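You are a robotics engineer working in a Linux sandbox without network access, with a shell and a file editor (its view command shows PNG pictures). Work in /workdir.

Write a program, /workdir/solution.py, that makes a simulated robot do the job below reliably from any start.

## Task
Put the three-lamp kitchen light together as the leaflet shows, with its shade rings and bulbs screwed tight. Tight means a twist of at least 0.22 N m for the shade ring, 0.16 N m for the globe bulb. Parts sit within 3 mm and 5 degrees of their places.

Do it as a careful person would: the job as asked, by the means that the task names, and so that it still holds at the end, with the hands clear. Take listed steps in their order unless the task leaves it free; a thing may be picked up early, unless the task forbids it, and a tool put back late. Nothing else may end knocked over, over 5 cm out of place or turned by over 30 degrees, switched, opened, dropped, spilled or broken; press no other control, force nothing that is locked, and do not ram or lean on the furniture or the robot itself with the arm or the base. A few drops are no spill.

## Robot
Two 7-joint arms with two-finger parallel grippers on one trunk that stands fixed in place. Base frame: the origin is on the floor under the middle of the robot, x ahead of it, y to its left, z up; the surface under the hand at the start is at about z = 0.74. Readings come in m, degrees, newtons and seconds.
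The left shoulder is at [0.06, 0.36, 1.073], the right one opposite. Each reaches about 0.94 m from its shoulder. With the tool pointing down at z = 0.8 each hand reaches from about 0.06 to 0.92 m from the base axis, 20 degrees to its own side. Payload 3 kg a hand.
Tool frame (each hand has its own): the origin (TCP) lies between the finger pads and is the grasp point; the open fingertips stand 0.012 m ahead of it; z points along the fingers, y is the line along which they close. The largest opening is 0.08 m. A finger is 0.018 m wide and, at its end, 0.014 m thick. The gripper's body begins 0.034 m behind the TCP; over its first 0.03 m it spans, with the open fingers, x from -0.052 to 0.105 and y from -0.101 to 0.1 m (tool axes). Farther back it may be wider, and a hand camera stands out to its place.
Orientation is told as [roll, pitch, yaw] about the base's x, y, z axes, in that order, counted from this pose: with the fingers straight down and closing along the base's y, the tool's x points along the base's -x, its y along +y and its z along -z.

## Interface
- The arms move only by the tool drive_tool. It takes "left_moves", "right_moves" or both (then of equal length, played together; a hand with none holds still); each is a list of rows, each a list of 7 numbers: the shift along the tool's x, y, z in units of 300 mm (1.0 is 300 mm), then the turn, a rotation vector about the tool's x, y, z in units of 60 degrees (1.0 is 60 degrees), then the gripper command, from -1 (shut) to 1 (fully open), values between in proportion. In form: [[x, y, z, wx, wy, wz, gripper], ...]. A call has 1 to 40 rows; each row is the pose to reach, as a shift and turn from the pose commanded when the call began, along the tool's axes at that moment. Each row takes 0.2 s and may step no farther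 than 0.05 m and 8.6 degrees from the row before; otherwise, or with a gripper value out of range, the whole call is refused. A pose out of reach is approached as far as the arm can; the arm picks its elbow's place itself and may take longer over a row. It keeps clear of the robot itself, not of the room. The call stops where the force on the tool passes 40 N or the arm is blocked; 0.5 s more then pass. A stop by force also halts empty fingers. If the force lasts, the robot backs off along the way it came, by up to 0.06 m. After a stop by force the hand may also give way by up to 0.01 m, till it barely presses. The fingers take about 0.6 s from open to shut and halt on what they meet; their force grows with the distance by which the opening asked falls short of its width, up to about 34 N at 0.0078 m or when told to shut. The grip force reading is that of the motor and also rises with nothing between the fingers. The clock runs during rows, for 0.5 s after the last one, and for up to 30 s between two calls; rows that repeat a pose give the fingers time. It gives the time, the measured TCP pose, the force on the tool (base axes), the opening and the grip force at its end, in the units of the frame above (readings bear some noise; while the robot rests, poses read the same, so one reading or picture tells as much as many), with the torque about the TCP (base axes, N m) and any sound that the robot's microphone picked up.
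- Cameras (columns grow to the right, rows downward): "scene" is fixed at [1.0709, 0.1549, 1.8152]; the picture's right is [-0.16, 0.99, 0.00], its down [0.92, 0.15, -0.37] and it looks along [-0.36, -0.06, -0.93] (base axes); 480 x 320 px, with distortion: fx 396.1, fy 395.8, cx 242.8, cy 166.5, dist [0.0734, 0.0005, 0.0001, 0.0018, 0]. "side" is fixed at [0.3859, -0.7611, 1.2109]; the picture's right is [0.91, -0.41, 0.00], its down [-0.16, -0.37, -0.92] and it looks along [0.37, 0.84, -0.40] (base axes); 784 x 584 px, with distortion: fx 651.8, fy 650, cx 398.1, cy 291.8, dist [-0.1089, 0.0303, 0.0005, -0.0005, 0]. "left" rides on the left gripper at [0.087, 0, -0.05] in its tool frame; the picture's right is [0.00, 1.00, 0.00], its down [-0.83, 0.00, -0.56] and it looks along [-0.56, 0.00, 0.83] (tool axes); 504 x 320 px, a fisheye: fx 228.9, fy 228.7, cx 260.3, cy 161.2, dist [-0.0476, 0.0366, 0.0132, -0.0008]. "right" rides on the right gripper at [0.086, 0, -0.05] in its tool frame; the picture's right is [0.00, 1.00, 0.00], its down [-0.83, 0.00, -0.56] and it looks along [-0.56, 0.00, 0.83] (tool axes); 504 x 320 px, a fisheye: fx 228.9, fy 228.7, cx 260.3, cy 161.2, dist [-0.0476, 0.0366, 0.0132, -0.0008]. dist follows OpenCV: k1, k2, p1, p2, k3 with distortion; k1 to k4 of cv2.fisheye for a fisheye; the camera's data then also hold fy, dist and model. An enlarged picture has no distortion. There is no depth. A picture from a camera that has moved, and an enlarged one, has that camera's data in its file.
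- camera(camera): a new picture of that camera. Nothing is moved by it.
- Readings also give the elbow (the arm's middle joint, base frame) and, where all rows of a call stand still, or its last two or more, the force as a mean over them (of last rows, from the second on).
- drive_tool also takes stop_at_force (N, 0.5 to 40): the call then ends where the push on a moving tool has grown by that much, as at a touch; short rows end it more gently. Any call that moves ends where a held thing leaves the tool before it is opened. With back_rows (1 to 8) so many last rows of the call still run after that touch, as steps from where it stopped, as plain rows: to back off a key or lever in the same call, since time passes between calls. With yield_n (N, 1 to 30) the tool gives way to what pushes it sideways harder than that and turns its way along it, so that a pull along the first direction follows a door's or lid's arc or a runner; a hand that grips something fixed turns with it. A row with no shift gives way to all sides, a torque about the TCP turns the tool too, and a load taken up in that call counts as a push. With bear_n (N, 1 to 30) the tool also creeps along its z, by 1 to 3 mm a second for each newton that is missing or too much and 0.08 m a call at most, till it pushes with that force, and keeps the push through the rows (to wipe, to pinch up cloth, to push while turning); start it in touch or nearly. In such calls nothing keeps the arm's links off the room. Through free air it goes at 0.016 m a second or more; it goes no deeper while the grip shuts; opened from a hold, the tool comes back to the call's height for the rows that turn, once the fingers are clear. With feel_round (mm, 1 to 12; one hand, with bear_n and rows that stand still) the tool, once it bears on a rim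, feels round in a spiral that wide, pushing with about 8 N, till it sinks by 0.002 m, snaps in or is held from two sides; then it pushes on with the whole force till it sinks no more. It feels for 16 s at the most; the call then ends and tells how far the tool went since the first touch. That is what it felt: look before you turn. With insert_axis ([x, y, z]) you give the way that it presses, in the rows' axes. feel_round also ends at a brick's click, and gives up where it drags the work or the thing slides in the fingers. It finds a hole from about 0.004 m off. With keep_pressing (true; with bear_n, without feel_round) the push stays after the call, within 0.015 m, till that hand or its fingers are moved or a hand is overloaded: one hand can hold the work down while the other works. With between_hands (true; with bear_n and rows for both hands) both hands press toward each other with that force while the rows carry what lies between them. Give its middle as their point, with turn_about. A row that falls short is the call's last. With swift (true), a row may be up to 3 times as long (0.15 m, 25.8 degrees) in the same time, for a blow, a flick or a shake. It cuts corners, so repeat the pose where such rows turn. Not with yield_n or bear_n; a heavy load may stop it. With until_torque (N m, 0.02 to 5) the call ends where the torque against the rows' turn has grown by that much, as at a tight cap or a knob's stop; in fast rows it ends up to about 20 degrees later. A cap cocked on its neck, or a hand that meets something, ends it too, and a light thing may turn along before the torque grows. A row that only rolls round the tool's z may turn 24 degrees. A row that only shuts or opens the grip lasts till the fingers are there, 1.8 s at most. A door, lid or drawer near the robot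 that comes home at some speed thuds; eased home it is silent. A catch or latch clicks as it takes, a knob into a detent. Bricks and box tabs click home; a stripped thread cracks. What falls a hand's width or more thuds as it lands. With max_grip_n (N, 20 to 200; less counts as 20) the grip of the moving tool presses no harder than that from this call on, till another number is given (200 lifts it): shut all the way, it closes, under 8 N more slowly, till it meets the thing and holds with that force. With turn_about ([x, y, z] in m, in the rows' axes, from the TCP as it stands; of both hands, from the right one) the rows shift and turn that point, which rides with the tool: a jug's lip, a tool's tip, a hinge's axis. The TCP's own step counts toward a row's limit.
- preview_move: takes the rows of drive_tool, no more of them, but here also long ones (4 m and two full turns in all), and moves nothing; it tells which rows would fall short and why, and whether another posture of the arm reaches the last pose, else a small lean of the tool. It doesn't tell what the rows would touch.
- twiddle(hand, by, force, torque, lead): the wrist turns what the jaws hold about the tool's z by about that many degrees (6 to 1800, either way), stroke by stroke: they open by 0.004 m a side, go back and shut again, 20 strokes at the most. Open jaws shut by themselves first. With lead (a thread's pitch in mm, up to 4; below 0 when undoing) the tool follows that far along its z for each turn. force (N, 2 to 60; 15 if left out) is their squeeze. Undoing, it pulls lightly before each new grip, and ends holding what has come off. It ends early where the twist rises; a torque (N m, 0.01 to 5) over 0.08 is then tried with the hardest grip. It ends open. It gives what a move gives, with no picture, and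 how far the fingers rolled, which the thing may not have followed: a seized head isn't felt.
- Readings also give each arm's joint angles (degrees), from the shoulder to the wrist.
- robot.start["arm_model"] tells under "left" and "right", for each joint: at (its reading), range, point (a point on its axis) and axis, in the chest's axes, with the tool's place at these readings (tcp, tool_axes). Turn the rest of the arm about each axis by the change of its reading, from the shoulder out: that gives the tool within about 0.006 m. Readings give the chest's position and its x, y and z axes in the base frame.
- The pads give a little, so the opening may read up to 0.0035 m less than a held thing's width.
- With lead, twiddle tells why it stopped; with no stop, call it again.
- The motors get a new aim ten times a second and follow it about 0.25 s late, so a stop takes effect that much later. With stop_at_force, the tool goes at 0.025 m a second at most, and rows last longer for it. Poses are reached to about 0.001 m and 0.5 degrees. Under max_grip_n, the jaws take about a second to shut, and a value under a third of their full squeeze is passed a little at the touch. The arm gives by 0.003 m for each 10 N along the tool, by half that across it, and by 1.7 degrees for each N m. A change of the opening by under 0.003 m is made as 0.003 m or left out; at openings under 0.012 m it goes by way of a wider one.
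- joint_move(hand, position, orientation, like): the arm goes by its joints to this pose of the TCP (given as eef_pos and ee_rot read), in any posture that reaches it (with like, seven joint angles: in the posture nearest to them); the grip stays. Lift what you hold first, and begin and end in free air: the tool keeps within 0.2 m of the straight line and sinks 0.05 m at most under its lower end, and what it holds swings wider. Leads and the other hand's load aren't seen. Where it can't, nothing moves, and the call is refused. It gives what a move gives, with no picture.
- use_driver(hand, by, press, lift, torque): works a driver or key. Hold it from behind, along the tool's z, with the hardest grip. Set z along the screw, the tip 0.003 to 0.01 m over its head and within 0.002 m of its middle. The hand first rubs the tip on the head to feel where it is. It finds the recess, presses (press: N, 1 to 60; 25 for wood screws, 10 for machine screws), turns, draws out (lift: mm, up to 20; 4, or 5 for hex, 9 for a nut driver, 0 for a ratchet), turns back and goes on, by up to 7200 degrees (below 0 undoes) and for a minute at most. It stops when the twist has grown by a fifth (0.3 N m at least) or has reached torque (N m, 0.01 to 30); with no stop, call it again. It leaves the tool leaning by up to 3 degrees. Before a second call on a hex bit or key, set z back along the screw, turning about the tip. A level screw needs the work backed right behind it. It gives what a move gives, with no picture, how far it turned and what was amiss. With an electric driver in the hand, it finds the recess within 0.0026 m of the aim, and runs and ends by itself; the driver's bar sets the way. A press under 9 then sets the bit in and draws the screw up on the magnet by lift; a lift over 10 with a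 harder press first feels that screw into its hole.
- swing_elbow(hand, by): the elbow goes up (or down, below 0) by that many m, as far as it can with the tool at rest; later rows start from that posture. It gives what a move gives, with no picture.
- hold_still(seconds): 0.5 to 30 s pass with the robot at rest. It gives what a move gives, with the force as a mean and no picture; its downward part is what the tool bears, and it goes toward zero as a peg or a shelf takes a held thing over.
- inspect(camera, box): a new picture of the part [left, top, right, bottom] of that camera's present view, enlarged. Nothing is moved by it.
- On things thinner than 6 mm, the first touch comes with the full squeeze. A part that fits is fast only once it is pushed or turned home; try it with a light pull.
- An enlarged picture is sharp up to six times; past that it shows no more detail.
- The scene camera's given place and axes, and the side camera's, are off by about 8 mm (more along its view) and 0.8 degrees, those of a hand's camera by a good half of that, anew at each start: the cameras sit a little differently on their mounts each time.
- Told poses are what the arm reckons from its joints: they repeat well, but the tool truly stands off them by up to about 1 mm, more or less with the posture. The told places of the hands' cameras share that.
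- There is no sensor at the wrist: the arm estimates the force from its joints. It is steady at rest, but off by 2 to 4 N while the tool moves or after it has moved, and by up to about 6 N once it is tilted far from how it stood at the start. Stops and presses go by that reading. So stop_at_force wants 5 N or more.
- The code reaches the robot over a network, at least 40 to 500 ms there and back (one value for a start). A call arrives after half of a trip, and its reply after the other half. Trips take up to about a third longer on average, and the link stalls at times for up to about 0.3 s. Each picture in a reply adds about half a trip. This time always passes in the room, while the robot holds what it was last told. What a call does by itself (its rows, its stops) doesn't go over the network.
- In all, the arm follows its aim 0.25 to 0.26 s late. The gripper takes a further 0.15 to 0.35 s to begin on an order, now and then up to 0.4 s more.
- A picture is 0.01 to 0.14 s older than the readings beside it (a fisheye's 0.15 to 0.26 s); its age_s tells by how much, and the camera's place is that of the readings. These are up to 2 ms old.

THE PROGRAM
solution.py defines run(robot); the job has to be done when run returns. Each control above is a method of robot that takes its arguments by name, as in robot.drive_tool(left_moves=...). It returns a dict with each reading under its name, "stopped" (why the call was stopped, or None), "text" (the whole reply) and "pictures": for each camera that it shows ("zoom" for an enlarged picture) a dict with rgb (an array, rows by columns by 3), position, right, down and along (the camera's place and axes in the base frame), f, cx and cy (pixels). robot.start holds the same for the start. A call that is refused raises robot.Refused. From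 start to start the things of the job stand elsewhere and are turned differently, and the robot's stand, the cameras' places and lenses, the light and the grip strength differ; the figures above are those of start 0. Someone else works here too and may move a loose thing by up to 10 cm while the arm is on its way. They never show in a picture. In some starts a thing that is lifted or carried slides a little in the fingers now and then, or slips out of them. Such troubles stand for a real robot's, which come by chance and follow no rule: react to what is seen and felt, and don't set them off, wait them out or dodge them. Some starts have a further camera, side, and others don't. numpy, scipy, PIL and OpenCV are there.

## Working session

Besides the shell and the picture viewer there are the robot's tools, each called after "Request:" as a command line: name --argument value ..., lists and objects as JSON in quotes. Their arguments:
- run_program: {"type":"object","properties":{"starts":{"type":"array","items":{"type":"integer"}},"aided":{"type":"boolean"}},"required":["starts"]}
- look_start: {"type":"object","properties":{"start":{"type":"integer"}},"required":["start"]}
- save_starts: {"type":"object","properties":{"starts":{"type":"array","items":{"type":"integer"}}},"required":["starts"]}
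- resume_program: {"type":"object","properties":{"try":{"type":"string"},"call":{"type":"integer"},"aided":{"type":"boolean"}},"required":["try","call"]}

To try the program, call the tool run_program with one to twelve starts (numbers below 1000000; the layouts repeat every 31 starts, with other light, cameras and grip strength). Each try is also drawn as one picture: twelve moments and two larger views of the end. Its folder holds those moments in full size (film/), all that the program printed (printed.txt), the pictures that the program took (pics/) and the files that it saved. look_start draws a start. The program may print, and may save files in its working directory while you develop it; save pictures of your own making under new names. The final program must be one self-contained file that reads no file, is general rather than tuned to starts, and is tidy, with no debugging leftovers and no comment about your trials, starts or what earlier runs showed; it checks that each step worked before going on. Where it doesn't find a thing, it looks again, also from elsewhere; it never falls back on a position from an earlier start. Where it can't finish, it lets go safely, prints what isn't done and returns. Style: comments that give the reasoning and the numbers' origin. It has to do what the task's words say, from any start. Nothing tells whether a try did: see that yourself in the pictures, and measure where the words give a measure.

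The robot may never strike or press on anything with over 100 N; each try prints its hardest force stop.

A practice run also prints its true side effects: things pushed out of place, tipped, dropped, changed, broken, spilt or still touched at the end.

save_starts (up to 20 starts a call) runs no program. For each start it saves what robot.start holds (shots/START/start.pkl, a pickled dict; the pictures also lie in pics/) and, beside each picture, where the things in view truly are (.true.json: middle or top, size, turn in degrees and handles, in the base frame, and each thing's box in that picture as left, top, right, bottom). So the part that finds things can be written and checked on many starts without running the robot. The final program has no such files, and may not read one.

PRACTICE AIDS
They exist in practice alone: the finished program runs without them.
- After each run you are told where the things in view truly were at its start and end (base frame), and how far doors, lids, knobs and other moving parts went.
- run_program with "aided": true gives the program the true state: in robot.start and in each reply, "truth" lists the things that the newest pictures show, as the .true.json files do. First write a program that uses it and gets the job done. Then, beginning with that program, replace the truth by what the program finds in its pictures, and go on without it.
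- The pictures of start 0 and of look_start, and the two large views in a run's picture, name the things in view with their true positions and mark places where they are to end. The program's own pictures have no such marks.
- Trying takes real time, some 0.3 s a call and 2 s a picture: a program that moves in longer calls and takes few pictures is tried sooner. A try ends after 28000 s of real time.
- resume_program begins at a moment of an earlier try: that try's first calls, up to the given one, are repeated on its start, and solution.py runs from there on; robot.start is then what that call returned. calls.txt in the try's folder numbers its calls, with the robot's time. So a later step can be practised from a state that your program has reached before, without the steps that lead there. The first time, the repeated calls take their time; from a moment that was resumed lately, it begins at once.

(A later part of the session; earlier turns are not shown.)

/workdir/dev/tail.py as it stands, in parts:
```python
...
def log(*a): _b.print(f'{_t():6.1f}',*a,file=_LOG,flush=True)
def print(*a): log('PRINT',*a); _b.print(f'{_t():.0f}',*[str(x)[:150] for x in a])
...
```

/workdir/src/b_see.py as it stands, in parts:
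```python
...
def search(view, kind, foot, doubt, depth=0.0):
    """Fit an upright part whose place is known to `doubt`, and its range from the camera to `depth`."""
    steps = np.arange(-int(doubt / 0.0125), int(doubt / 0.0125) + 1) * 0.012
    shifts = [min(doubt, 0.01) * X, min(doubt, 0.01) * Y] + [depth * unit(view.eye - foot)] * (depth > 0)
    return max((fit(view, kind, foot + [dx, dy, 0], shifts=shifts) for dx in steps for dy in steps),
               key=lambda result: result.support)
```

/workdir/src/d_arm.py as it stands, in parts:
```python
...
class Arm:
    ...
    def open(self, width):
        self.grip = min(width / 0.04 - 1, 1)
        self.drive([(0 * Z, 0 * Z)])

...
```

Request:
run_program --starts '[2,3,6,7,8,11,12,18,22,28]' --aided true

```text
start 2: the program ran to its end; ended at 507 s after 264 calls; force stops 0; side effects: none; picture: runs/013_start2/film.png
truly, at the start (base frame, m): three-lamp light bar middle [0.811, 0.134, 0.793], turned -83.0 degrees; brass sleeve middle [0.615, 0.335, 0.757], turned -91.0 degrees; barn shade middle [0.649, 0.462, 0.757], turned -93.0 degrees; brass sleeve middle [0.593, 0.262, 0.757], turned -75.0 degrees; barn shade middle [0.843, 0.493, 0.757], turned -104.0 degrees; brass sleeve middle [0.677, 0.18, 0.757], turned -69.0 degrees; barn shade middle [0.901, -0.269, 0.757], turned -85.0 degrees; shade ring middle [0.678, 0.092, 0.748], turned -87.0 degrees; globe bulb middle [0.667, -0.224, 0.783], turned -79.0 degrees; shade ring middle [0.665, 0.012, 0.748], turned -87.0 degrees; globe bulb middle [0.679, -0.288, 0.783], turned -79.0 degrees; shade ring middle [0.649, -0.101, 0.748], turned -81.0 degrees; globe bulb middle [0.691, -0.352, 0.783], turned -79.0 degrees; bulb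 holder card middle [0.679, -0.288, 0.752], turned -79.0 degrees
truly, at the end (base frame, m): three-lamp light bar middle [0.772, 0.153, 0.793], turned -98.0 degrees; brass sleeve middle [0.795, 0.316, 0.811], turned -128.0 degrees; barn shade middle [0.771, 0.154, 0.846], turned -117.0 degrees; brass sleeve middle [0.771, 0.153, 0.811], turned -72.0 degrees; barn shade middle [0.794, 0.317, 0.846], turned -117.0 degrees; brass sleeve middle [0.748, -0.01, 0.811], turned -70.0 degrees; barn shade middle [0.749, -0.01, 0.846], turned -65.0 degrees; shade ring middle [0.752, -0.008, 0.871], turned -136.0 degrees; globe bulb middle [0.667, -0.224, 0.783], turned -79.0 degrees; shade ring middle [0.749, -0.01, 0.855], turned -106.0 degrees; globe bulb middle [0.679, -0.288, 0.783], turned -79.0 degrees; shade ring middle [0.748, -0.01, 0.839], turned 15.0 degrees; globe bulb middle [0.691, -0.352, 0.783], turned -79.0 degrees; bulb holder card middle [0.679, -0.288, 0.752], turned -79.0 degrees
90 Setback: the sleeve is no longer where it was
407 Setback: the ring does not come tight
454 Setback: the ring does not go on
487 Setback: the left arm does not get to its aim
502 Setback: no ring is to be seen
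502 Giving up: a step failed four times
507 {'sleeve': [0, 1, 2], 'shade': [0, 1, 2], 'ring': [], 'bulb': []}

start 3: the program ran to its end; ended at 851 s after 439 calls; force stops 0; side effects: none; picture: runs/013_start3/film.png
truly, at the start (base frame, m): three-lamp light bar middle [0.788, 0.097, 0.793], turned -79.0 degrees; brass sleeve middle [0.641, 0.334, 0.757], turned -89.0 degrees; barn shade middle [0.653, 0.47, 0.757], turned -82.0 degrees; brass sleeve middle [0.616, 0.256, 0.757], turned -109.0 degrees; barn shade middle [0.841, 0.471, 0.757], turned -75.0 degrees; brass sleeve middle [0.622, 0.176, 0.757], turned -91.0 degrees; barn shade middle [0.778, -0.26, 0.757], turned -57.0 degrees; shade ring middle [0.634, 0.084, 0.748], turned -89.0 degrees; globe bulb middle [0.61, -0.19, 0.783], turned -94.0 degrees; shade ring middle [0.616, -0.001, 0.748], turned -88.0 degrees; globe bulb middle [0.605, -0.255, 0.783], turned -94.0 degrees; shade ring middle [0.649, -0.1, 0.748], turned -107.0 degrees; globe bulb middle [0.6, -0.32, 0.783], turned -94.0 degrees; bulb holder card middle [0.605, -0.255, 0.752], turned -94.0 degrees
truly, at the end (base frame, m): three-lamp light bar middle [0.784, 0.152, 0.793], turned -104.0 degrees; brass sleeve middle [0.825, 0.312, 0.811], turned -81.0 degrees; barn shade middle [0.784, 0.152, 0.846], turned -117.0 degrees; brass sleeve middle [0.785, 0.152, 0.811], turned -152.0 degrees; barn shade middle [0.825, 0.312, 0.846], turned -84.0 degrees; brass sleeve middle [0.744, -0.008, 0.811], turned -73.0 degrees; barn shade middle [0.743, -0.008, 0.846], turned -31.0 degrees; shade ring middle [0.825, 0.312, 0.839], turned 98.0 degrees; globe bulb middle [0.744, -0.008, 0.862], turned -166.0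 degrees; shade ring middle [0.784, 0.152, 0.839], turned 71.0 degrees; globe bulb middle [0.784, 0.152, 0.862], turned -109.0 degrees; shade ring middle [0.744, -0.008, 0.839], turned 12.0 degrees; globe bulb middle [0.825, 0.312, 0.862], turned -102.0 degrees; bulb holder card middle [0.605, -0.255, 0.752], turned -94.0 degrees
112 Setback: the left arm was stopped: stopped in row 5 (left hand): the held thing left the tool; the commanded pose is now the measured one
178 Setback: the shade is no longer where it was
242 Setback: the left arm was stopped: stopped in row 4 (left hand): the held thing left the tool; the commanded pose is now the measured one
851 {'sleeve': [0, 1, 2], 'shade': [0, 1, 2], 'ring': [0, 1, 2], 'bulb': [0, 1, 2]}

start 6: the program ran to its end; ended at 826 s after 433 calls; force stops 0; side effects: none; picture: runs/013_start6/film.png
truly, at the start (base frame, m): three-lamp light bar middle [0.809, 0.119, 0.793], turned -90.0 degrees; brass sleeve middle [0.702, 0.322, 0.757], turned -79.0 degrees; barn shade middle [0.663, 0.463, 0.757], turned -78.0 degrees; brass sleeve middle [0.616, 0.259, 0.757], turned -108.0 degrees; barn shade middle [0.936, 0.49, 0.757], turned -88.0 degrees; brass sleeve middle [0.723, 0.138, 0.757], turned -85.0 degrees; barn shade middle [0.871, -0.29, 0.757], turned -71.0 degrees; shade ring middle [0.634, 0.175, 0.748], turned -79.0 degrees; globe bulb middle [0.678, -0.19, 0.783], turned -110.0 degrees; shade ring middle [0.608, 0.069, 0.748], turned -73.0 degrees; globe bulb middle [0.657, -0.251, 0.783], turned -110.0 degrees; shade ring middle [0.605, -0.042, 0.748], turned -111.0 degrees; globe bulb middle [0.635, -0.312, 0.783], turned -110.0 degrees; bulb holder card middle [0.657, -0.251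, 0.752], turned -110.0 degrees
truly, at the end (base frame, m): three-lamp light bar middle [0.793, 0.142, 0.793], turned -106.0 degrees; brass sleeve middle [0.839, 0.301, 0.811], turned -80.0 degrees; barn shade middle [0.792, 0.143, 0.846], turned -102.0 degrees; brass sleeve middle [0.793, 0.142, 0.811], turned -102.0 degrees; barn shade middle [0.838, 0.301, 0.846], turned -107.0 degrees; brass sleeve middle [0.748, -0.017, 0.811], turned -96.0 degrees; barn shade middle [0.747, -0.016, 0.846], turned -53.0 degrees; shade ring middle [0.839, 0.301, 0.839], turned 106.0 degrees; globe bulb middle [0.748, -0.016, 0.862], turned -99.0 degrees; shade ring middle [0.793, 0.142, 0.839], turned 109.0 degrees; globe bulb middle [0.793, 0.142, 0.862], turned -111.0 degrees; shade ring middle [0.748, -0.016, 0.839], turned 43.0 degrees; globe bulb middle [0.839, 0.301, 0.862], turned -99.0 degrees; bulb holder card middle [0.657, -0.251, 0.752], turned -110.0 degrees
511 Setback: the right arm was stopped: stopped in row 4 (right hand): the held thing left the tool; the commanded pose is now the measured one
826 {'sleeve': [0, 1, 2], 'shade': [0, 1, 2], 'ring': [0, 1, 2], 'bulb': [0, 1, 2]}

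start 7: the program ran to its end; ended at 882 s after 386 calls; force stops 0; side effects: none; picture: runs/013_start7/film.png
truly, at the start (base frame, m): three-lamp light bar middle [0.763, 0.065, 0.793], turned -87.0 degrees; brass sleeve middle [0.745, 0.344, 0.757], turned -79.0 degrees; barn shade middle [0.664, 0.52, 0.757], turned -76.0 degrees; brass sleeve middle [0.627, 0.273, 0.757], turned -70.0 degrees; barn shade middle [0.862, 0.508, 0.757], turned -81.0 degrees; brass sleeve middle [0.607, 0.168, 0.757], turned -78.0 degrees; barn shade middle [0.839, -0.286, 0.757], turned -93.0 degrees; shade ring middle [0.592, 0.085, 0.748], turned -85.0 degrees; globe bulb middle [0.645, -0.2, 0.783], turned -97.0 degrees; shade ring middle [0.641, 0.002, 0.748], turned -100.0 degrees; globe bulb middle [0.636, -0.264, 0.783], turned -97.0 degrees; shade ring middle [0.641, -0.072, 0.748], turned -90.0 degrees; globe bulb middle [0.628, -0.329, 0.783], turned -97.0 degrees; bulb holder card middle [0.636, -0.264, 0.752], turned -97.0 degrees
truly, at the end (base frame, m): three-lamp light bar middle [0.763, 0.164, 0.793], turned -93.0 degrees; brass sleeve middle [0.773, 0.329, 0.811], turned -15.0 degrees; barn shade middle [0.772, 0.329, 0.846], turned -94.0 degrees; brass sleeve middle [0.763, 0.164, 0.811], turned -77.0 degrees; barn shade middle [0.762, 0.164, 0.846], turned -108.0 degrees; brass sleeve middle [0.753, -0.002, 0.811], turned -69.0 degrees; barn shade middle [0.753, -0.001, 0.846], turned -97.0 degrees; shade ring middle [0.772, 0.329, 0.839], turned 112.0 degrees; globe bulb middle [0.753, -0.001, 0.862], turned -85.0 degrees; shade ring middle [0.763, 0.164, 0.839], turned 98.0 degrees; globe bulb middle [0.763, 0.164, 0.862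], turned -110.0 degrees; shade ring middle [0.753, -0.001, 0.839], turned 17.0 degrees; globe bulb middle [0.772, 0.329, 0.862], turned -108.0 degrees; bulb holder card middle [0.636, -0.264, 0.752], turned -97.0 degrees
882 {'sleeve': [0, 1, 2], 'shade': [0, 1, 2], 'ring': [0, 1, 2], 'bulb': [0, 1, 2]}

start 8: the program ran to its end; ended at 862 s after 462 calls; force stops 0; side effects: none; picture: runs/013_start8/film.png
truly, at the start (base frame, m): three-lamp light bar middle [0.822, 0.108, 0.793], turned -91.0 degrees; brass sleeve middle [0.623, 0.337, 0.757], turned -120.0 degrees; barn shade middle [0.655, 0.508, 0.757], turned -79.0 degrees; brass sleeve middle [0.702, 0.268, 0.757], turned -76.0 degrees; barn shade middle [0.883, 0.468, 0.757], turned -79.0 degrees; brass sleeve middle [0.72, 0.039, 0.757], turned -56.0 degrees; barn shade middle [0.909, -0.246, 0.757], turned -82.0 degrees; shade ring middle [0.6, 0.164, 0.748], turned -82.0 degrees; globe bulb middle [0.609, -0.202, 0.783], turned -70.0 degrees; shade ring middle [0.627, 0.021, 0.748], turned -96.0 degrees; globe bulb middle [0.631, -0.263, 0.783], turned -70.0 degrees; shade ring middle [0.721, -0.05, 0.748], turned -125.0 degrees; globe bulb middle [0.653, -0.324, 0.783], turned -70.0 degrees; bulb holder card middle [0.631, -0.263, 0.752], turned -70.0 degrees
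truly, at the end (base frame, m): three-lamp light bar middle [0.777, 0.08, 0.793], turned -113.0 degrees; brass sleeve middle [0.841, 0.232, 0.811], turned -159.0 degrees; barn shade middle [0.841, 0.232, 0.846], turned -113.0 degrees; brass sleeve middle [0.776, 0.079, 0.811], turned -96.0 degrees; barn shade middle [0.776, 0.081, 0.846], turned -104.0 degrees; brass sleeve middle [0.713, -0.072, 0.811], turned -43.0 degrees; barn shade middle [0.712, -0.073, 0.846], turned -68.0 degrees; shade ring middle [0.777, 0.08, 0.839], turned 110.0 degrees; globe bulb middle [0.753, 0.034, 0.872], turned -134.0 degrees; shade ring middle [0.713, -0.072, 0.839], turned 60.0 degrees; globe bulb middle [0.777, 0.08, 0.862], turned -118.0 degrees; shade ring middle [0.841, 0.232, 0.839], turned 97.0 degrees; globe bulb middle [0.841, 0.232, 0.862], turned 14.0 degrees; bulb holder card middle [0.631, -0.263, 0.752], turned -70.0 degrees
124 Setback: the left arm was stopped: stopped in row 6 (left hand): the held thing left the tool; the commanded pose is now the measured one
147 Setback: the left arm was stopped: stopped in row 5 (left hand): the held thing left the tool; the commanded pose is now the measured one
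302 Setback: the left arm was stopped: stopped in row 5 (left hand): the held thing left the tool; the commanded pose is now the measured one
800 Setback: the bulb does not sit right
825 Setback: the socket is not where it was
842 Setback: the bulb is no longer where it was
858 Setback: the bulb is no longer where it was
858 Giving up: a step failed four times
862 {'sleeve': [0, 1, 2], 'shade': [0, 1, 2], 'ring': [0, 1, 2], 'bulb': [0]}

start 11: the program ran to its end; ended at 555 s after 285 calls; force stops 0; side effects: none; picture: runs/013_start11/film.png
truly, at the start (base frame, m): three-lamp light bar middle [0.825, 0.138, 0.793], turned -107.0 degrees; brass sleeve middle [0.598, 0.334, 0.757], turned -109.0 degrees; barn shade middle [0.644, 0.511, 0.757], turned -99.0 degrees; brass sleeve middle [0.61, 0.257, 0.757], turned -88.0 degrees; barn shade middle [0.823, 0.461, 0.757], turned -89.0 degrees; brass sleeve middle [0.654, 0.178, 0.757], turned -69.0 degrees; barn shade middle [0.901, -0.214, 0.757], turned -80.0 degrees; shade ring middle [0.655, 0.097, 0.748], turned -98.0 degrees; globe bulb middle [0.671, -0.167, 0.783], turned -109.0 degrees; shade ring middle [0.664, 0.002, 0.748], turned -101.0 degrees; globe bulb middle [0.65, -0.228, 0.783], turned -109.0 degrees; shade ring middle [0.588, -0.01, 0.748], turned -91.0 degrees; globe bulb middle [0.629, -0.29, 0.783], turned -109.0 degrees; bulb holder card middle [0.65, -0.228, 0.752], turned -109.0 degrees
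truly, at the end (base frame, m): three-lamp light bar middle [0.791, 0.139, 0.793], turned -107.0 degrees; brass sleeve middle [0.84, 0.297, 0.811], turned -111.0 degrees; barn shade middle [0.838, 0.296, 0.846], turned -118.0 degrees; brass sleeve middle [0.791, 0.139, 0.811], turned -64.0 degrees; barn shade middle [0.79, 0.139, 0.846], turned -119.0 degrees; brass sleeve middle [0.744, -0.019, 0.811], turned -50.0 degrees; barn shade middle [0.743, -0.019, 0.846], turned -63.0 degrees; shade ring middle [0.791, 0.138, 0.855], turned -94.0 degrees; globe bulb middle [0.671, -0.167, 0.783], turned -109.0 degrees; shade ring middle [0.791, 0.139, 0.839], turned 75.0 degrees; globe bulb middle [0.65, -0.228, 0.783], turned -109.0 degrees; shade ring middle [0.743, -0.019, 0.839], turned 81.0 degrees; globe bulb middle [0.629, -0.29, 0.783], turned -109.0 degrees; bulb holder card middle [0.65, -0.228, 0.752], turned -109.0 degrees
134 Setback: the ring is no longer where it was
476 Setback: the ring does not come tight
526 Setback: the ring does not go on
539 Setback: the left hand has no room at the ring
550 Setback: the left hand has no room at the ring
550 Giving up: a step failed four times
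555 {'sleeve': [0, 1, 2], 'shade': [0, 1, 2], 'ring': [2], 'bulb': []}

start 12: the program ran to its end; ended at 594 s after 284 calls; force stops 0; side effects: none; picture: runs/013_start12/film.png
truly, at the start (base frame, m): three-lamp light bar middle [0.803, 0.134, 0.793], turned -86.0 degrees; brass sleeve middle [0.629, 0.336, 0.757], turned -85.0 degrees; barn shade middle [0.651, 0.487, 0.757], turned -96.0 degrees; brass sleeve middle [0.62, 0.245, 0.757], turned -76.0 degrees; barn shade middle [0.852, 0.47, 0.757], turned -84.0 degrees; brass sleeve middle [0.684, 0.173, 0.757], turned -93.0 degrees; barn shade middle [0.903, -0.28, 0.757], turned -66.0 degrees; shade ring middle [0.686, 0.088, 0.748], turned -75.0 degrees; globe bulb middle [0.655, -0.163, 0.783], turned -94.0 degrees; shade ring middle [0.667, -0.001, 0.748], turned -80.0 degrees; globe bulb middle [0.65, -0.228, 0.783], turned -94.0 degrees; shade ring middle [0.649, -0.083, 0.748], turned -89.0 degrees; globe bulb middle [0.646, -0.293, 0.783], turned -94.0 degrees; bulb holder card middle [0.65, -0.228, 0.752], turned -94.0 degrees
truly, at the end (base frame, m): three-lamp light bar middle [0.787, 0.156, 0.793], turned -101.0 degrees; brass sleeve middle [0.819, 0.318, 0.811], turned -86.0 degrees; barn shade middle [0.818, 0.319, 0.846], turned -108.0 degrees; brass sleeve middle [0.787, 0.156, 0.811], turned -45.0 degrees; barn shade middle [0.786, 0.156, 0.846], turned -110.0 degrees; brass sleeve middle [0.755, -0.006, 0.811], turned -87.0 degrees; barn shade middle [0.755, -0.007, 0.846], turned -48.0 degrees; shade ring middle [0.788, 0.155, 0.855], turned -115.0 degrees; globe bulb middle [0.655, -0.163, 0.783], turned -94.0 degrees; shade ring middle [0.787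, 0.156, 0.839], turned 50.0 degrees; globe bulb middle [0.65, -0.228, 0.783], turned -94.0 degrees; shade ring middle [0.754, -0.006, 0.839], turned 109.0 degrees; globe bulb middle [0.646, -0.293, 0.783], turned -94.0 degrees; bulb holder card middle [0.65, -0.228, 0.752], turned -94.0 degrees
511 Setback: the ring does not come tight
562 Setback: the ring does not go on
576 Setback: no ring is to be seen
588 Setback: the left hand has no room at the ring
588 Giving up: a step failed four times
594 {'sleeve': [0, 1, 2], 'shade': [0, 1, 2], 'ring': [2], 'bulb': []}

start 18: the program ran to its end; ended at 272 s after 160 calls; force stops 0; side effects: none; picture: runs/013_start18/film.png
truly, at the start (base frame, m): three-lamp light bar middle [0.795, 0.075, 0.793], turned -96.0 degrees; brass sleeve middle [0.609, 0.342, 0.757], turned -88.0 degrees; barn shade middle [0.656, 0.489, 0.757], turned -108.0 degrees; brass sleeve middle [0.682, 0.322, 0.757], turned -73.0 degrees; barn shade middle [0.927, 0.461, 0.757], turned -106.0 degrees; brass sleeve middle [0.625, 0.238, 0.757], turned -87.0 degrees; barn shade middle [0.808, -0.258, 0.757], turned -95.0 degrees; shade ring middle [0.607, 0.129, 0.748], turned -72.0 degrees; globe bulb middle [0.679, -0.167, 0.783], turned -89.0 degrees; shade ring middle [0.601, 0.042, 0.748], turned -128.0 degrees; globe bulb middle [0.68, -0.232, 0.783], turned -89.0 degrees; shade ring middle [0.673, -0.07, 0.748], turned -90.0 degrees; globe bulb middle [0.681, -0.297, 0.783], turned -89.0 degrees; bulb holder card middle [0.68, -0.232, 0.752], turned -89.0 degrees
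truly, at the end (base frame, m): three-lamp light bar middle [0.757, 0.213, 0.793], turned -99.0 degrees; brass sleeve middle [0.784, 0.376, 0.811], turned -85.0 degrees; barn shade middle [0.783, 0.375, 0.846], turned -123.0 degrees; brass sleeve middle [0.758, 0.213, 0.811], turned -81.0 degrees; barn shade middle [0.759, 0.212, 0.846], turned -113.0 degrees; brass sleeve middle [0.732, 0.05, 0.811], turned -149.0 degrees; barn shade middle [0.732, 0.049, 0.846], turned -137.0 degrees; shade ring middle [0.607, 0.129, 0.748], turned -72.0 degrees; globe bulb middle [0.679, -0.167, 0.783], turned -89.0 degrees; shade ring middle [0.601, 0.042, 0.748], turned -128.0 degrees; globe bulb middle [0.68, -0.232, 0.783], turned -89.0 degrees; shade ring middle [0.63, -0.07, 0.748], turned -68.0 degrees; globe bulb middle [0.681, -0.297, 0.783], turned -89.0 degrees
231 Setback: the left hand has no room at the ring
246 Setback: the left hand has no room at the ring
257 Setback: the left hand has no room at the ring
267 Setback: the left hand has no room at the ring
267 Giving up: a step failed four times
272 {'sleeve': [0, 1, 2], 'shade': [0, 1, 2], 'ring': [], 'bulb': []}

start 22: the program ran to its end; ended at 800 s after 372 calls; force stops 0; side effects: none; picture: runs/013_start22/film.png
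truly, at the start (base frame, m): three-lamp light bar middle [0.815, 0.1, 0.793], turned -81.0 degrees; brass sleeve middle [0.609, 0.353, 0.757], turned -63.0 degrees; barn shade middle [0.671, 0.491, 0.757], turned -94.0 degrees; brass sleeve middle [0.685, 0.322, 0.757], turned -78.0 degrees; barn shade middle [0.936, 0.443, 0.757], turned -73.0 degrees; brass sleeve middle [0.685, 0.198, 0.757], turned -74.0 degrees; barn shade middle [0.894, -0.235, 0.757], turned -80.0 degrees; shade ring middle [0.606, 0.121, 0.748], turned -85.0 degrees; globe bulb middle [0.6, -0.175, 0.783], turned -92.0 degrees; shade ring middle [0.601, 0.005, 0.748], turned -62.0 degrees; globe bulb middle [0.598, -0.24, 0.783], turned -92.0 degrees; shade ring middle [0.68, -0.034, 0.748], turned -90.0 degrees; globe bulb middle [0.595, -0.305, 0.783], turned -92.0 degrees; bulb holder card middle [0.598, -0.24, 0.752], turned -92.0 degrees
truly, at the end (base frame, m): three-lamp light bar middle [0.788, 0.133, 0.793], turned -106.0 degrees; brass sleeve middle [0.833, 0.291, 0.811], turned -68.0 degrees; barn shade middle [0.832, 0.292, 0.846], turned -108.0 degrees; brass sleeve middle [0.788, 0.133, 0.811], turned -93.0 degrees; barn shade middle [0.788, 0.133, 0.846], turned -98.0 degrees; brass sleeve middle [0.742, -0.026, 0.811], turned -90.0 degrees; barn shade middle [0.742, -0.026, 0.846], turned -63.0 degrees; shade ring middle [0.833, 0.292, 0.839], turned 103.0 degrees; globe bulb middle [0.743, -0.025, 0.862], turned -74.0 degrees; shade ring middle [0.788, 0.133, 0.839], turned 109.0 degrees; globe bulb middle [0.788, 0.133, 0.862], turned -115.0 degrees; shade ring middle [0.743, -0.025, 0.839], turned -29.0 degrees; globe bulb middle [0.833, 0.292, 0.862], turned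 -103.0 degrees; bulb holder card middle [0.598, -0.24, 0.752], turned -92.0 degrees
800 {'sleeve': [0, 1, 2], 'shade': [0, 1, 2], 'ring': [0, 1, 2], 'bulb': [0, 1, 2]}

start 28: the program ran to its end; ended at 809 s after 410 calls; force stops 0; side effects: none; picture: runs/013_start28/film.png
truly, at the start (base frame, m): three-lamp light bar middle [0.812, 0.123, 0.793], turned -81.0 degrees; brass sleeve middle [0.627, 0.327, 0.757], turned -93.0 degrees; barn shade middle [0.657, 0.48, 0.757], turned -82.0 degrees; brass sleeve middle [0.644, 0.246, 0.757], turned -78.0 degrees; barn shade middle [0.944, 0.475, 0.757], turned -111.0 degrees; brass sleeve middle [0.653, 0.17, 0.757], turned -109.0 degrees; barn shade middle [0.843, -0.307, 0.757], turned -97.0 degrees; shade ring middle [0.602, 0.087, 0.748], turned -74.0 degrees; globe bulb middle [0.674, -0.179, 0.783], turned -106.0 degrees; shade ring middle [0.684, 0.037, 0.748], turned -104.0 degrees; globe bulb middle [0.656, -0.241, 0.783], turned -106.0 degrees; shade ring middle [0.693, -0.081, 0.748], turned -93.0 degrees; globe bulb middle [0.638, -0.304, 0.783], turned -106.0 degrees; bulb holder card middle [0.656, -0.241, 0.752], turned -106.0 degrees
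truly, at the end (base frame, m): three-lamp light bar middle [0.791, 0.143, 0.793], turned -106.0 degrees; brass sleeve middle [0.837, 0.302, 0.811], turned -94.0 degrees; barn shade middle [0.836, 0.301, 0.846], turned -101.0 degrees; brass sleeve middle [0.791, 0.142, 0.811], turned -60.0 degrees; barn shade middle [0.792, 0.142, 0.846], turned -141.0 degrees; brass sleeve middle [0.745, -0.016, 0.811], turned -96.0 degrees; barn shade middle [0.746, -0.017, 0.846], turned -97.0 degrees; shade ring middle [0.791, 0.143, 0.839], turned 79.0 degrees; globe bulb middle [0.746, -0.016, 0.862], turned -96.0 degrees; shade ring middle [0.837, 0.301, 0.839], turned 94.0 degrees; globe bulb middle [0.791, 0.143, 0.862], turned -108.0 degrees; shade ring middle [0.746, -0.016, 0.839], turned 101.0 degrees; globe bulb middle [0.837, 0.301, 0.862], turned -103.0 degrees; bulb holder card middle [0.656, -0.241, 0.752], turned -106.0 degrees
260 Setback: the left hand has no room at the ring
809 {'sleeve': [0, 1, 2], 'shade': [0, 1, 2], 'ring': [0, 1, 2], 'bulb': [0, 1, 2]}
```

```bash
cd /workdir
awk '/> screw/{n++} n==1' runs/013_start2/log.txt | awk '/PRINT/{exit} {print}' | cut -c1-175 | sed 's/stopped in row/row/; s/{.max_grip_n.: /{g/; s/{.until_torque.: /{t/' | head -60
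```

```text
 315.1 > screw left ring 2
 315.1   c168 l n6  [748.0 -10.8 862.5] [0.3 0.0 73.1] j7 94.0 F [-0.1 -0.4 0.8] Tz 0.09 w 67.7 0.1  
 317.1   c169 l n1  [748.8 -9.8 862.5] [0.3 0.0 72.9] j7 93.8 F [-1.1 -1.5 0.6] Tz 0.1 w 67.7 0.1  
 318.0   c170 l n1 {g22} [748.8 -9.8 862.9] [-0.1 0.0 72.9] j7 93.6 F [-1.2 -0.2 -0.5] Tz 0.05 w 52.3 19.2  
 320.3   c171 l n15 {t0.3} [748.6 -10.3 860.4] [-0.2 0.2 165.3] j7 -158.6 F [-0.8 -1.8 0.1] Tz -0.03 w 51.8 18.0  
 324.0   c172 l n1  [748.6 -10.3 860.5] [-0.2 0.2 165.4] j7 -158.6 F [-0.5 -1.5 0.0] Tz 0.0 w 67.7 0.1  
 325.3   c173 l n12  [749.1 -9.8 860.7] [0.0 0.1 63.3] j7 84.5 F [0.0 -0.4 0.1] Tz -0.09 w 67.7 0.1  
 328.5   c174 l n1 {g22} [749.0 -9.5 860.3] [0.1 0.1 63.2] j7 84.4 F [-0.3 -0.6 0.1] Tz -0.1 w 53.3 18.7  
 330.6   c175 l n14 {t0.3} [748.4 -9.8 858.1] [0.1 0.0 164.3] j7 -159.8 F [-4.0 -1.3 0.0] Tz -0.01 w 53.3 19.0  
 336.1   c176 l n1  [748.4 -9.8 858.1] [0.1 0.0 164.1] j7 -160.0 F [0.2 -1.6 -0.5] Tz -0.04 w 68.2 0.0  
 337.6   c177 l n13  [749.1 -9.8 858.4] [0.0 0.1 63.8] j7 85.6 F [-1.0 -0.5 0.5] Tz 0.07 w 68.2 0.0  
 340.9   c178 l n1 {g22} [749.4 -9.7 858.6] [0.0 0.1 63.7] j7 85.5 F [-1.0 -0.9 0.2] Tz 0.09 w 53.0 19.2  
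 343.3   c179 l n14 {t0.3} [748.2 -10.1 856.2] [0.0 0.2 163.8] j7 -159.6 F [-4.5 -1.2 0.5] Tz -0.03 w 52.8 19.0  
 346.9   c180 l n1  [748.2 -10.0 856.2] [0.0 0.2 163.7] j7 -159.8 F [0.0 -1.3 0.0] Tz -0.05 w 67.9 0.0  
 348.8   c181 l n13  [748.9 -9.7 856.5] [-0.1 0.0 63.0] j7 85.3 F [-0.3 -1.4 -0.2] Tz 0.02 w 67.9 0.2  
 352.1   c182 l n1 {g22} [748.9 -9.9 856.6] [-0.1 0.0 63.0] j7 85.3 F [-0.3 -1.2 -0.4] Tz 0.08 w 52.1 18.3  
 354.3   c183 l n14 {t0.3} [748.2 -9.8 854.2] [-0.1 0.1 163.5] j7 -159.5 F [-0.7 -1.0 1.6] Tz 0.08 w 51.8 17.9  
 357.8   c184 l n1  [748.2 -9.8 854.3] [-0.1 0.1 163.5] j7 -159.5 F [-0.2 -0.5 1.5] Tz 0.08 w 67.9 0.1  
 359.2   c185 l n13  [749.2 -9.6 854.2] [-0.1 0.0 62.2] j7 84.8 F [-0.6 -2.2 0.0] Tz 0.0 w 67.9 0.0  
 362.7   c186 l n1 {g22} [749.1 -9.5 854.2] [-0.1 0.0 62.2] j7 84.8 F [-0.5 -2.2 0.6] Tz -0.03 w 53.3 18.8  
 364.9   c187 l n14 {t0.3} [748.8 -10.0 852.5] [0.0 0.2 -160.8] j7 -125.5 F [2.6 -3.2 0.0] Tz -0.12 w 53.3 18.9 STOP row 12 (left hand): the torque g
 368.7   c188 l n7  [748.3 -9.9 852.2] [0.0 0.3 -175.4] j7 -139.2 F [-1.7 -1.1 0.2] Tz 0.24 w 51.8 17.8  
 370.8   c189 l n1  [748.3 -9.9 852.3] [0.0 0.3 -175.4] j7 -139.3 F [-1.2 -1.5 0.0] Tz 0.01 w 67.7 0.1  
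 372.1   c190 l n12  [748.5 -10.0 852.6] [-0.2 -0.2 62.9] j7 85.6 F [-1.5 -1.6 1.2] Tz -0.04 w 67.7 0.0  
 375.2   c191 l n1 {g22} [748.6 -9.9 852.6] [-0.2 -0.2 62.8] j7 85.5 F [-0.8 -2.0 1.3] Tz -0.02 w 51.8 19.0  
 377.4   c192 l n14 {t0.3} [748.8 -9.8 852.5] [-0.1 -0.2 60.7] j7 83.7 F [0.1 -0.2 1.3] Tz 0.14 w 51.8 13.9 STOP row 2 (left hand): the torque grew b
 378.4   c193 l n7  [748.8 -10.1 852.4] [-0.1 -0.3 46.0] j7 69.9 F [-0.7 -0.3 1.5] Tz 0.15 w 53.3 17.9  
 380.5   c194 l n1  [748.8 -10.0 852.4] [-0.1 -0.3 46.0] j7 69.9 F [-0.8 -0.4 1.5] Tz -0.06 w 68.4 0.1  
 381.9   c195 l n3  [748.2 -10.4 853.5] [-0.1 -0.2 74.9] j7 97.3 F [-0.8 -0.6 0.8] Tz 0.1 w 68.4 0.0  
 383.2   c196 l n1 {g22} [748.3 -10.3 853.6] [-0.1 -0.2 74.8] j7 97.1 F [-0.8 -0.6 1.0] Tz 0.09 w 53.3 18.6  
 385.9   c197 l n15 {t0.3} [748.6 -10.2 853.3] [-0.1 -0.4 55.4] j7 79.0 F [0.4 0.0 1.1] Tz 0.0 w 52.8 17.1 STOP row 2 (left hand): the torque grew by
 387.1   c198 l n7  [748.3 -10.7 853.2] [-0.1 -0.4 40.9] j7 65.4 F [-1.5 -2.4 0.1] Tz 0.18 w 53.3 18.0  
 389.4   c199 l n1  [748.3 -10.7 853.2] [-0.1 -0.4 40.4] j7 64.9 F [0.5 -2.1 -0.7] Tz 0.02 w 68.2 0.1  
 390.5   c200 l n3  [748.3 -10.4 853.6] [-0.1 -0.3 74.7] j7 97.3 F [-0.2 -2.4 -0.3] Tz 0.12 w 68.2 0.0  
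 391.8   c201 l n1 {g22} [748.3 -10.1 853.6] [-0.1 -0.3 74.8] j7 97.5 F [0.5 -2.2 -0.7] Tz 0.09 w 53.3 19.8  
 393.5   c202 l n15 {t0.3} [748.4 -10.4 853.4] [-0.1 -0.3 53.4] j7 77.3 F [-2.5 -1.7 0.2] Tz -0.11 w 52.8 18.4 STOP row 2 (left hand): the torque gre
 394.7   c203 l n7  [749.7 -9.2 853.4] [-0.1 -0.4 38.9] j7 63.6 F [2.0 -1.3 0.4] Tz 0.04 w 53.0 19.0  
 396.9   c204 l n1  [748.4 -9.6 853.3] [0.0 -0.4 38.5] j7 63.3 F [-0.7 -1.8 -0.1] Tz -0.04 w 67.9 0.1  
 398.2   c205 l n3  [748.7 -9.1 853.3] [-0.1 -0.3 74.5] j7 97.3 F [0.1 -1.6 -0.5] Tz 0.0 w 67.9 0.1  
 399.5   c206 l n1  [749.1 -10.5 853.1] [-0.1 -0.3 74.4] j7 97.3 F [0.3 -0.6 0.3] Tz -0.01 w 67.9 0.0  
 400.4   c207 l n1 {g22} [748.6 -10.4 853.2] [0.0 -0.3 74.4] j7 97.2 F [0.5 -2.2 0.2] Tz 0.04 w 53.3 19.0  
 402.6   c208 l n15 {t0.3} [748.2 -10.8 853.1] [0.0 -0.4 55.3] j7 79.4 F [0.0 -0.7 0.0] Tz 0.07 w 52.6 17.0 STOP row 3 (left hand): the torque grew b
 403.8   c209 l n7  [747.8 -11.0 853.0] [-0.1 -0.4 40.5] j7 65.5 F [1.0 -0.6 1.5] Tz 0.05 w 53.3 18.2  
 405.9   c210 l n1  [747.8 -11.0 853.1] [-0.1 -0.4 40.0] j7 65.0 F [-0.4 -0.7 2.1] Tz 0.0 w 68.2 0.0  
```

```bash
cd /workdir && grep -h "torque grew" runs/013_start2/log.txt | head -2 | cut -c100-400; cat > dev/scr.py <<'EOF'
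import re,sys,glob
for f in sorted(glob.glob(sys.argv[1]+'/log.txt')):
    L=open(f).read().split('\n'); out=None; prev=None
    for i,l in enumerate(L):
        if '> screw' in l:
            if out: print(out)
            out=f.split('/')[1][4:]+' '+' '.join(l.split()[3:])+':'
        elif out and ('> ' in l[:10] or 'PRINT' in l): print(out); out=None
        if not out: continue
        m=re.search(r'j7 (\S+) F .* Tz (\S+) w (\S+) (\S+)',l)
        if m:
            j,T,w,g=map(float,m.groups())
            if 'until_torque' in l:
                s=re.search(r'grew by (\S+)',l); out+=f' {abs(j-prev):.0f}'+(f'!{s.group(1)}' if s else '')
            if ' n7 ' in l and 'until_torque' in L[i-1]:
                T0=float(re.search(r'Tz (\S+)',L[i+1]).group(1)); out+=f'(g{g:.0f} {T-T0:.2f})'
            prev=j
        if 'check_seat' in l: out+=' | '+l.split('check_seat')[1]
    if out: print(out)
EOF
python3 dev/scr.py 'runs/013_*' | cut -c1-230
```

```text
2 0.0] Tz -0.12 w 53.3 18.9 STOP stopped in row 12 (left hand): the torque grew by the amount asked; the commanded pose is now the measured one 
.3] Tz 0.14 w 51.8 13.9 STOP stopped in row 2 (left hand): the torque grew by the amount asked; the commanded pose is now the measured one 
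start11 left ring 2: 253 245 236!the(g18 -0.01) 244 204!the(g16 0.04) 0!the(g19 0.31) |  sup 0.83 d [-0.8 0.1 -0.0] ax [-0.4 -0.3] dT[0.1 0.6 -0.0] tilt 0
start11 left ring 1: 195!the(g18 -0.01) 240 238 238 238 19!the(g17 0.19) 1!the(g19 0.28) 7!the(g18 0.29) 10!the(g17 0.07)
start12 left ring 2: 253 247 247 246 218!the(g18 0.56) |  sup 0.81 d [0.0 -0.4 0.1] ax [0.5 -0.1] dT[-0.3 -0.6 0.1] tilt 0
start12 left ring 1: 178!the(g20 0.02) 241 236 235 236 39!the(g19 0.27) 2!the(g19 0.19) 2!the(g18 0.26) 1!the(g18 0.24)
start2 left ring 2: 252 244 245 245 210!the(g18 0.23) 2!the(g18 0.21) 18!the(g18 0.16) 20!the(g19 0.08) 18!the(g18 0.05)
start22 left ring 2: 253 247 245 244 212!the(g19 0.33) |  sup 0.86 d [-0.1 -0.0 -0.1] ax [0.1 -0.2] dT[0.0 -0.2 -0.1] tilt 0
start22 left ring 1: 249 239 237 237 217!the(g19 0.27) 10!the(g20 0.33) |  sup 0.81 d [0.7 0.2 -0.2] ax [-0.3 -0.0] dT[0.7 0.2 -0.2] tilt 0
start22 left ring 0: 252 242 241 242 213!the(g19 0.45) |  sup 0.84 d [0.7 -0.1 -0.2] ax [-0.1 -0.2] dT[0.0 0.2 -0.2] tilt 0
start22 left bulb 0: 252 243 244 242 39!the(g20 0.65) |  sup 0.82 d [3.3 1.3 0.6] ax [-2.8 -1.4] dT[1.5 0.6 0.0] tilt 0
start22 left bulb 1: 249 239 239 239 52!the(g19 0.37) |  sup 0.78 d [0.6 1.8 0.5] ax [-0.7 -1.5] dT[0.2 0.1 -0.0] tilt 0
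start22 left bulb 2: 255 247 246 245 31!the(g25 0.25) |  sup 0.79 d [0.5 0.5 0.5] ax [-0.5 -0.6] dT[-0.0 -0.3 0.0] tilt 0
start28 left ring 2: 254 247 249 248 211!the(g23 0.15) 2!the(g23 0.77) |  sup 0.83 d [-0.3 0.0 -0.3] ax [0.0 -0.1] dT[0.1 0.5 -0.3] tilt 0
start28 left ring 1: 218!the(g23 0.01) 240 240 239 236!the(g23 0.30) 0!the(g20 0.46) |  sup 0.80 d [0.5 0.1 -0.5] ax [-0.0 0.3] dT[0.4 0.7 -0.5] tilt 0
start28 left ring 0: 254 245 246 247 207!the(g23 0.22) 4!the(g20 0.33) |  sup 0.80 d [-0.5 0.2 -0.7] ax [0.0 0.1] dT[0.8 0.2 -0.7] tilt 0
start28 left bulb 0: 254 247 246 247 11!the(g22 0.16) 7!the(g22 0.69) |  sup 0.76 d [0.9 0.1 -0.0] ax [-0.6 0.1] dT[0.8 0.0 -0.5] tilt 0
start28 left bulb 1: 252 242 242 243 27!the(g23 0.52) |  sup 0.79 d [-0.8 3.1 0.1] ax [1.3 -2.7] dT[-0.2 0.6 -0.5] tilt 0
start28 right bulb 2: 246 242!the(g23 -0.01) 241 202!the(g22 0.01) 59!the(g23 0.22) 8!the(g23 0.27) |  sup 0.85 d [-3.6 -0.8 0.8] ax [2.9 0.7] dT[-1.2 0.4 0.2] tilt 0
start3 left ring 2: 254 245 244 244 208!the(g19 0.13) 5!the(g22 0.30) |  sup 0.79 d [-0.6 -0.3 -0.3] ax [-0.3 -0.6] dT[0.1 -0.2 -0.3] tilt 0
start3 left ring 1: 246 236 236 236 223!the(g20 0.48) |  sup 0.81 d [0.1 0.3 0.3] ax [0.6 0.1] dT[0.3 -0.1 0.3] tilt 0
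start3 left ring 0: 248 239 239 240 226!the(g20 0.26) 4!the(g22 0.24) 1!the(g20 0.01) 4!the(g20 0.65) |  sup 0.83 d [-0.4 -0.3 0.4] ax [0.1 -0.3] dT[-0.2 0.3 0.4] tilt 0
start3 left bulb 0: 36!the(g22 -0.05) 226!the(g22 0.01) 242 201!the(g21 -0.01) 158!the(g20 -0.01) 85!the(g21 0.42) |  sup 0.82 d [0.7 -0.6 0.4] ax [-0.7 1.0] dT[-0.1 -0.3 -0.1] tilt 0
start3 left bulb 1: 248 238 237 240 39!the(g24 0.37) |  sup 0.79 d [1.8 2.3 0.3] ax [-2.9 -1.8] dT[0.4 0.0 -0.2] tilt 0
start3 left bulb 2: 252 245 244 245 112!the(g24 0.31) |  sup 0.72 d [0.4 -1.6 1.0] ax [-2.0 2.1] dT[0.3 -0.5 0.5] tilt 0
start6 left ring 2: 256 248 248 248 208!the(g21 0.26) 15!the(g21 0.22) 3!the(g19 0.36) |  sup 0.83 d [-0.3 -0.1 -0.2] ax [-0.3 -0.4] dT[0.6 0.5 -0.2] tilt 0
start6 left ring 1: 249 239 130!the(g19 0.02) 245 237 63!the(g20 0.31) |  sup 0.81 d [-0.1 -0.5 -0.0] ax [-0.5 0.2] dT[-0.3 0.4 -0.0] tilt 0
start6 left ring 0: 253 245 243 243 226!the(g19 0.17) 2!the(g21 0.18) 14!the(g23 0.25) 10!the(g21 0.19) 7!the(g20 0.35) |  sup 0.80 d [-0.1 -0.4 0.1] ax [0.0 -0.2] dT[0.2 -0.0 0.1] tilt 0
start6 left bulb 0: 254 246 246 245 37!the(g20 0.22) 8!the(g20 0.38) |  sup 0.75 d [1.3 3.2 0.9] ax [-1.1 -3.0] dT[0.4 0.6 0.4] tilt 0
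start6 left bulb 1: 251 240 241 240 57!the(g20 0.18) 9!the(g22 0.40) |  sup 0.68 d [0.4 1.8 0.3] ax [-1.2 -1.4] dT[0.4 0.5 -0.2] tilt 0
start6 right bulb 2: 246 242 243 243 39!the(g19 0.19) 12!the(g20 0.21) 6!the(g20 0.49) |  sup 0.73 d [-0.4 -0.1 0.5] ax [-0.1 0.2] dT[-0.1 -0.2 -0.0] tilt 0
start7 left ring 2: 254 244 246 246 216!the(g21 0.56) |  sup 0.81 d [0.1 -0.0 0.3] ax [0.3 -0.2] dT[0.4 0.9 0.3] tilt 0
start7 left ring 1: 243 232 231 231 231!the(g19 0.57) |  sup 0.83 d [0.1 -0.3 0.4] ax [0.5 -0.5] dT[0.2 0.4 0.4] tilt 0
start7 left ring 0: 242 229 228 228 225!the(g19 0.64) |  sup 0.79 d [-0.7 0.0 0.5] ax [0.2 -0.2] dT[-0.2 0.9 0.5] tilt 0
start7 left bulb 0: 244 232 232 232 37!the(g22 0.22) 4!the(g21 0.49) |  sup 0.72 d [-0.3 2.4 0.6] ax [0.2 -2.4] dT[0.6 1.7 0.1] tilt 0
start7 left bulb 1: 245 235 236 234 36!the(g22 0.70) |  sup 0.78 d [0.5 0.8 0.6] ax [-0.6 -0.5] dT[0.0 1.0 0.1] tilt 0
start7 right bulb 2: 250 245 246 245 35!the(g24 0.22) 2!the(g22 0.39) |  sup 0.84 d [-3.3 -2.1 0.3] ax [2.5 2.3] dT[-1.0 -0.0 -0.3] tilt 0
start8 left ring 2: 253 84!the(g22 0.02) 253 100!the(g22 -0.04) 252 227!the(g21 0.44) |  sup 0.77 d [0.5 -0.0 0.0] ax [-0.1 0.1] dT[0.7 1.0 0.0] tilt 0
start8 left ring 1: 249 73!the(g22 -0.03) 248 238 238 127!the(g19 0.47) |  sup 0.86 d [0.1 0.3 0.0] ax [-0.4 0.2] dT[-0.0 0.4 0.0] tilt 0
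start8 left ring 0: 252 245 93!the(g22 -0.03) 252 244!the(g22 -0.02) 83!the(g21 0.04) 6!the(g22 0.36) |  sup 0.83 d [0.2 -0.5 1.2] ax [-0.1 -0.1] dT[0.8 0.0 1.2] tilt 0
start8 left bulb 0: 54!the(g22 0.03) 255 95!the(g22 -0.04) 252 246 84!the(g21 0.35) |  sup 0.82 d [1.4 0.3 0.6] ax [-1.2 -0.2] dT[1.3 0.7 0.1] tilt 0
start8 left bulb 1: 252 119!the(g22 -0.04) 248 243 131!the(g21 0.15) 4!the(g20 0.27) |  sup 0.78 d [3.8 2.1 0.9] ax [-3.8 -1.8] dT[1.8 0.9 0.3] tilt 0
```

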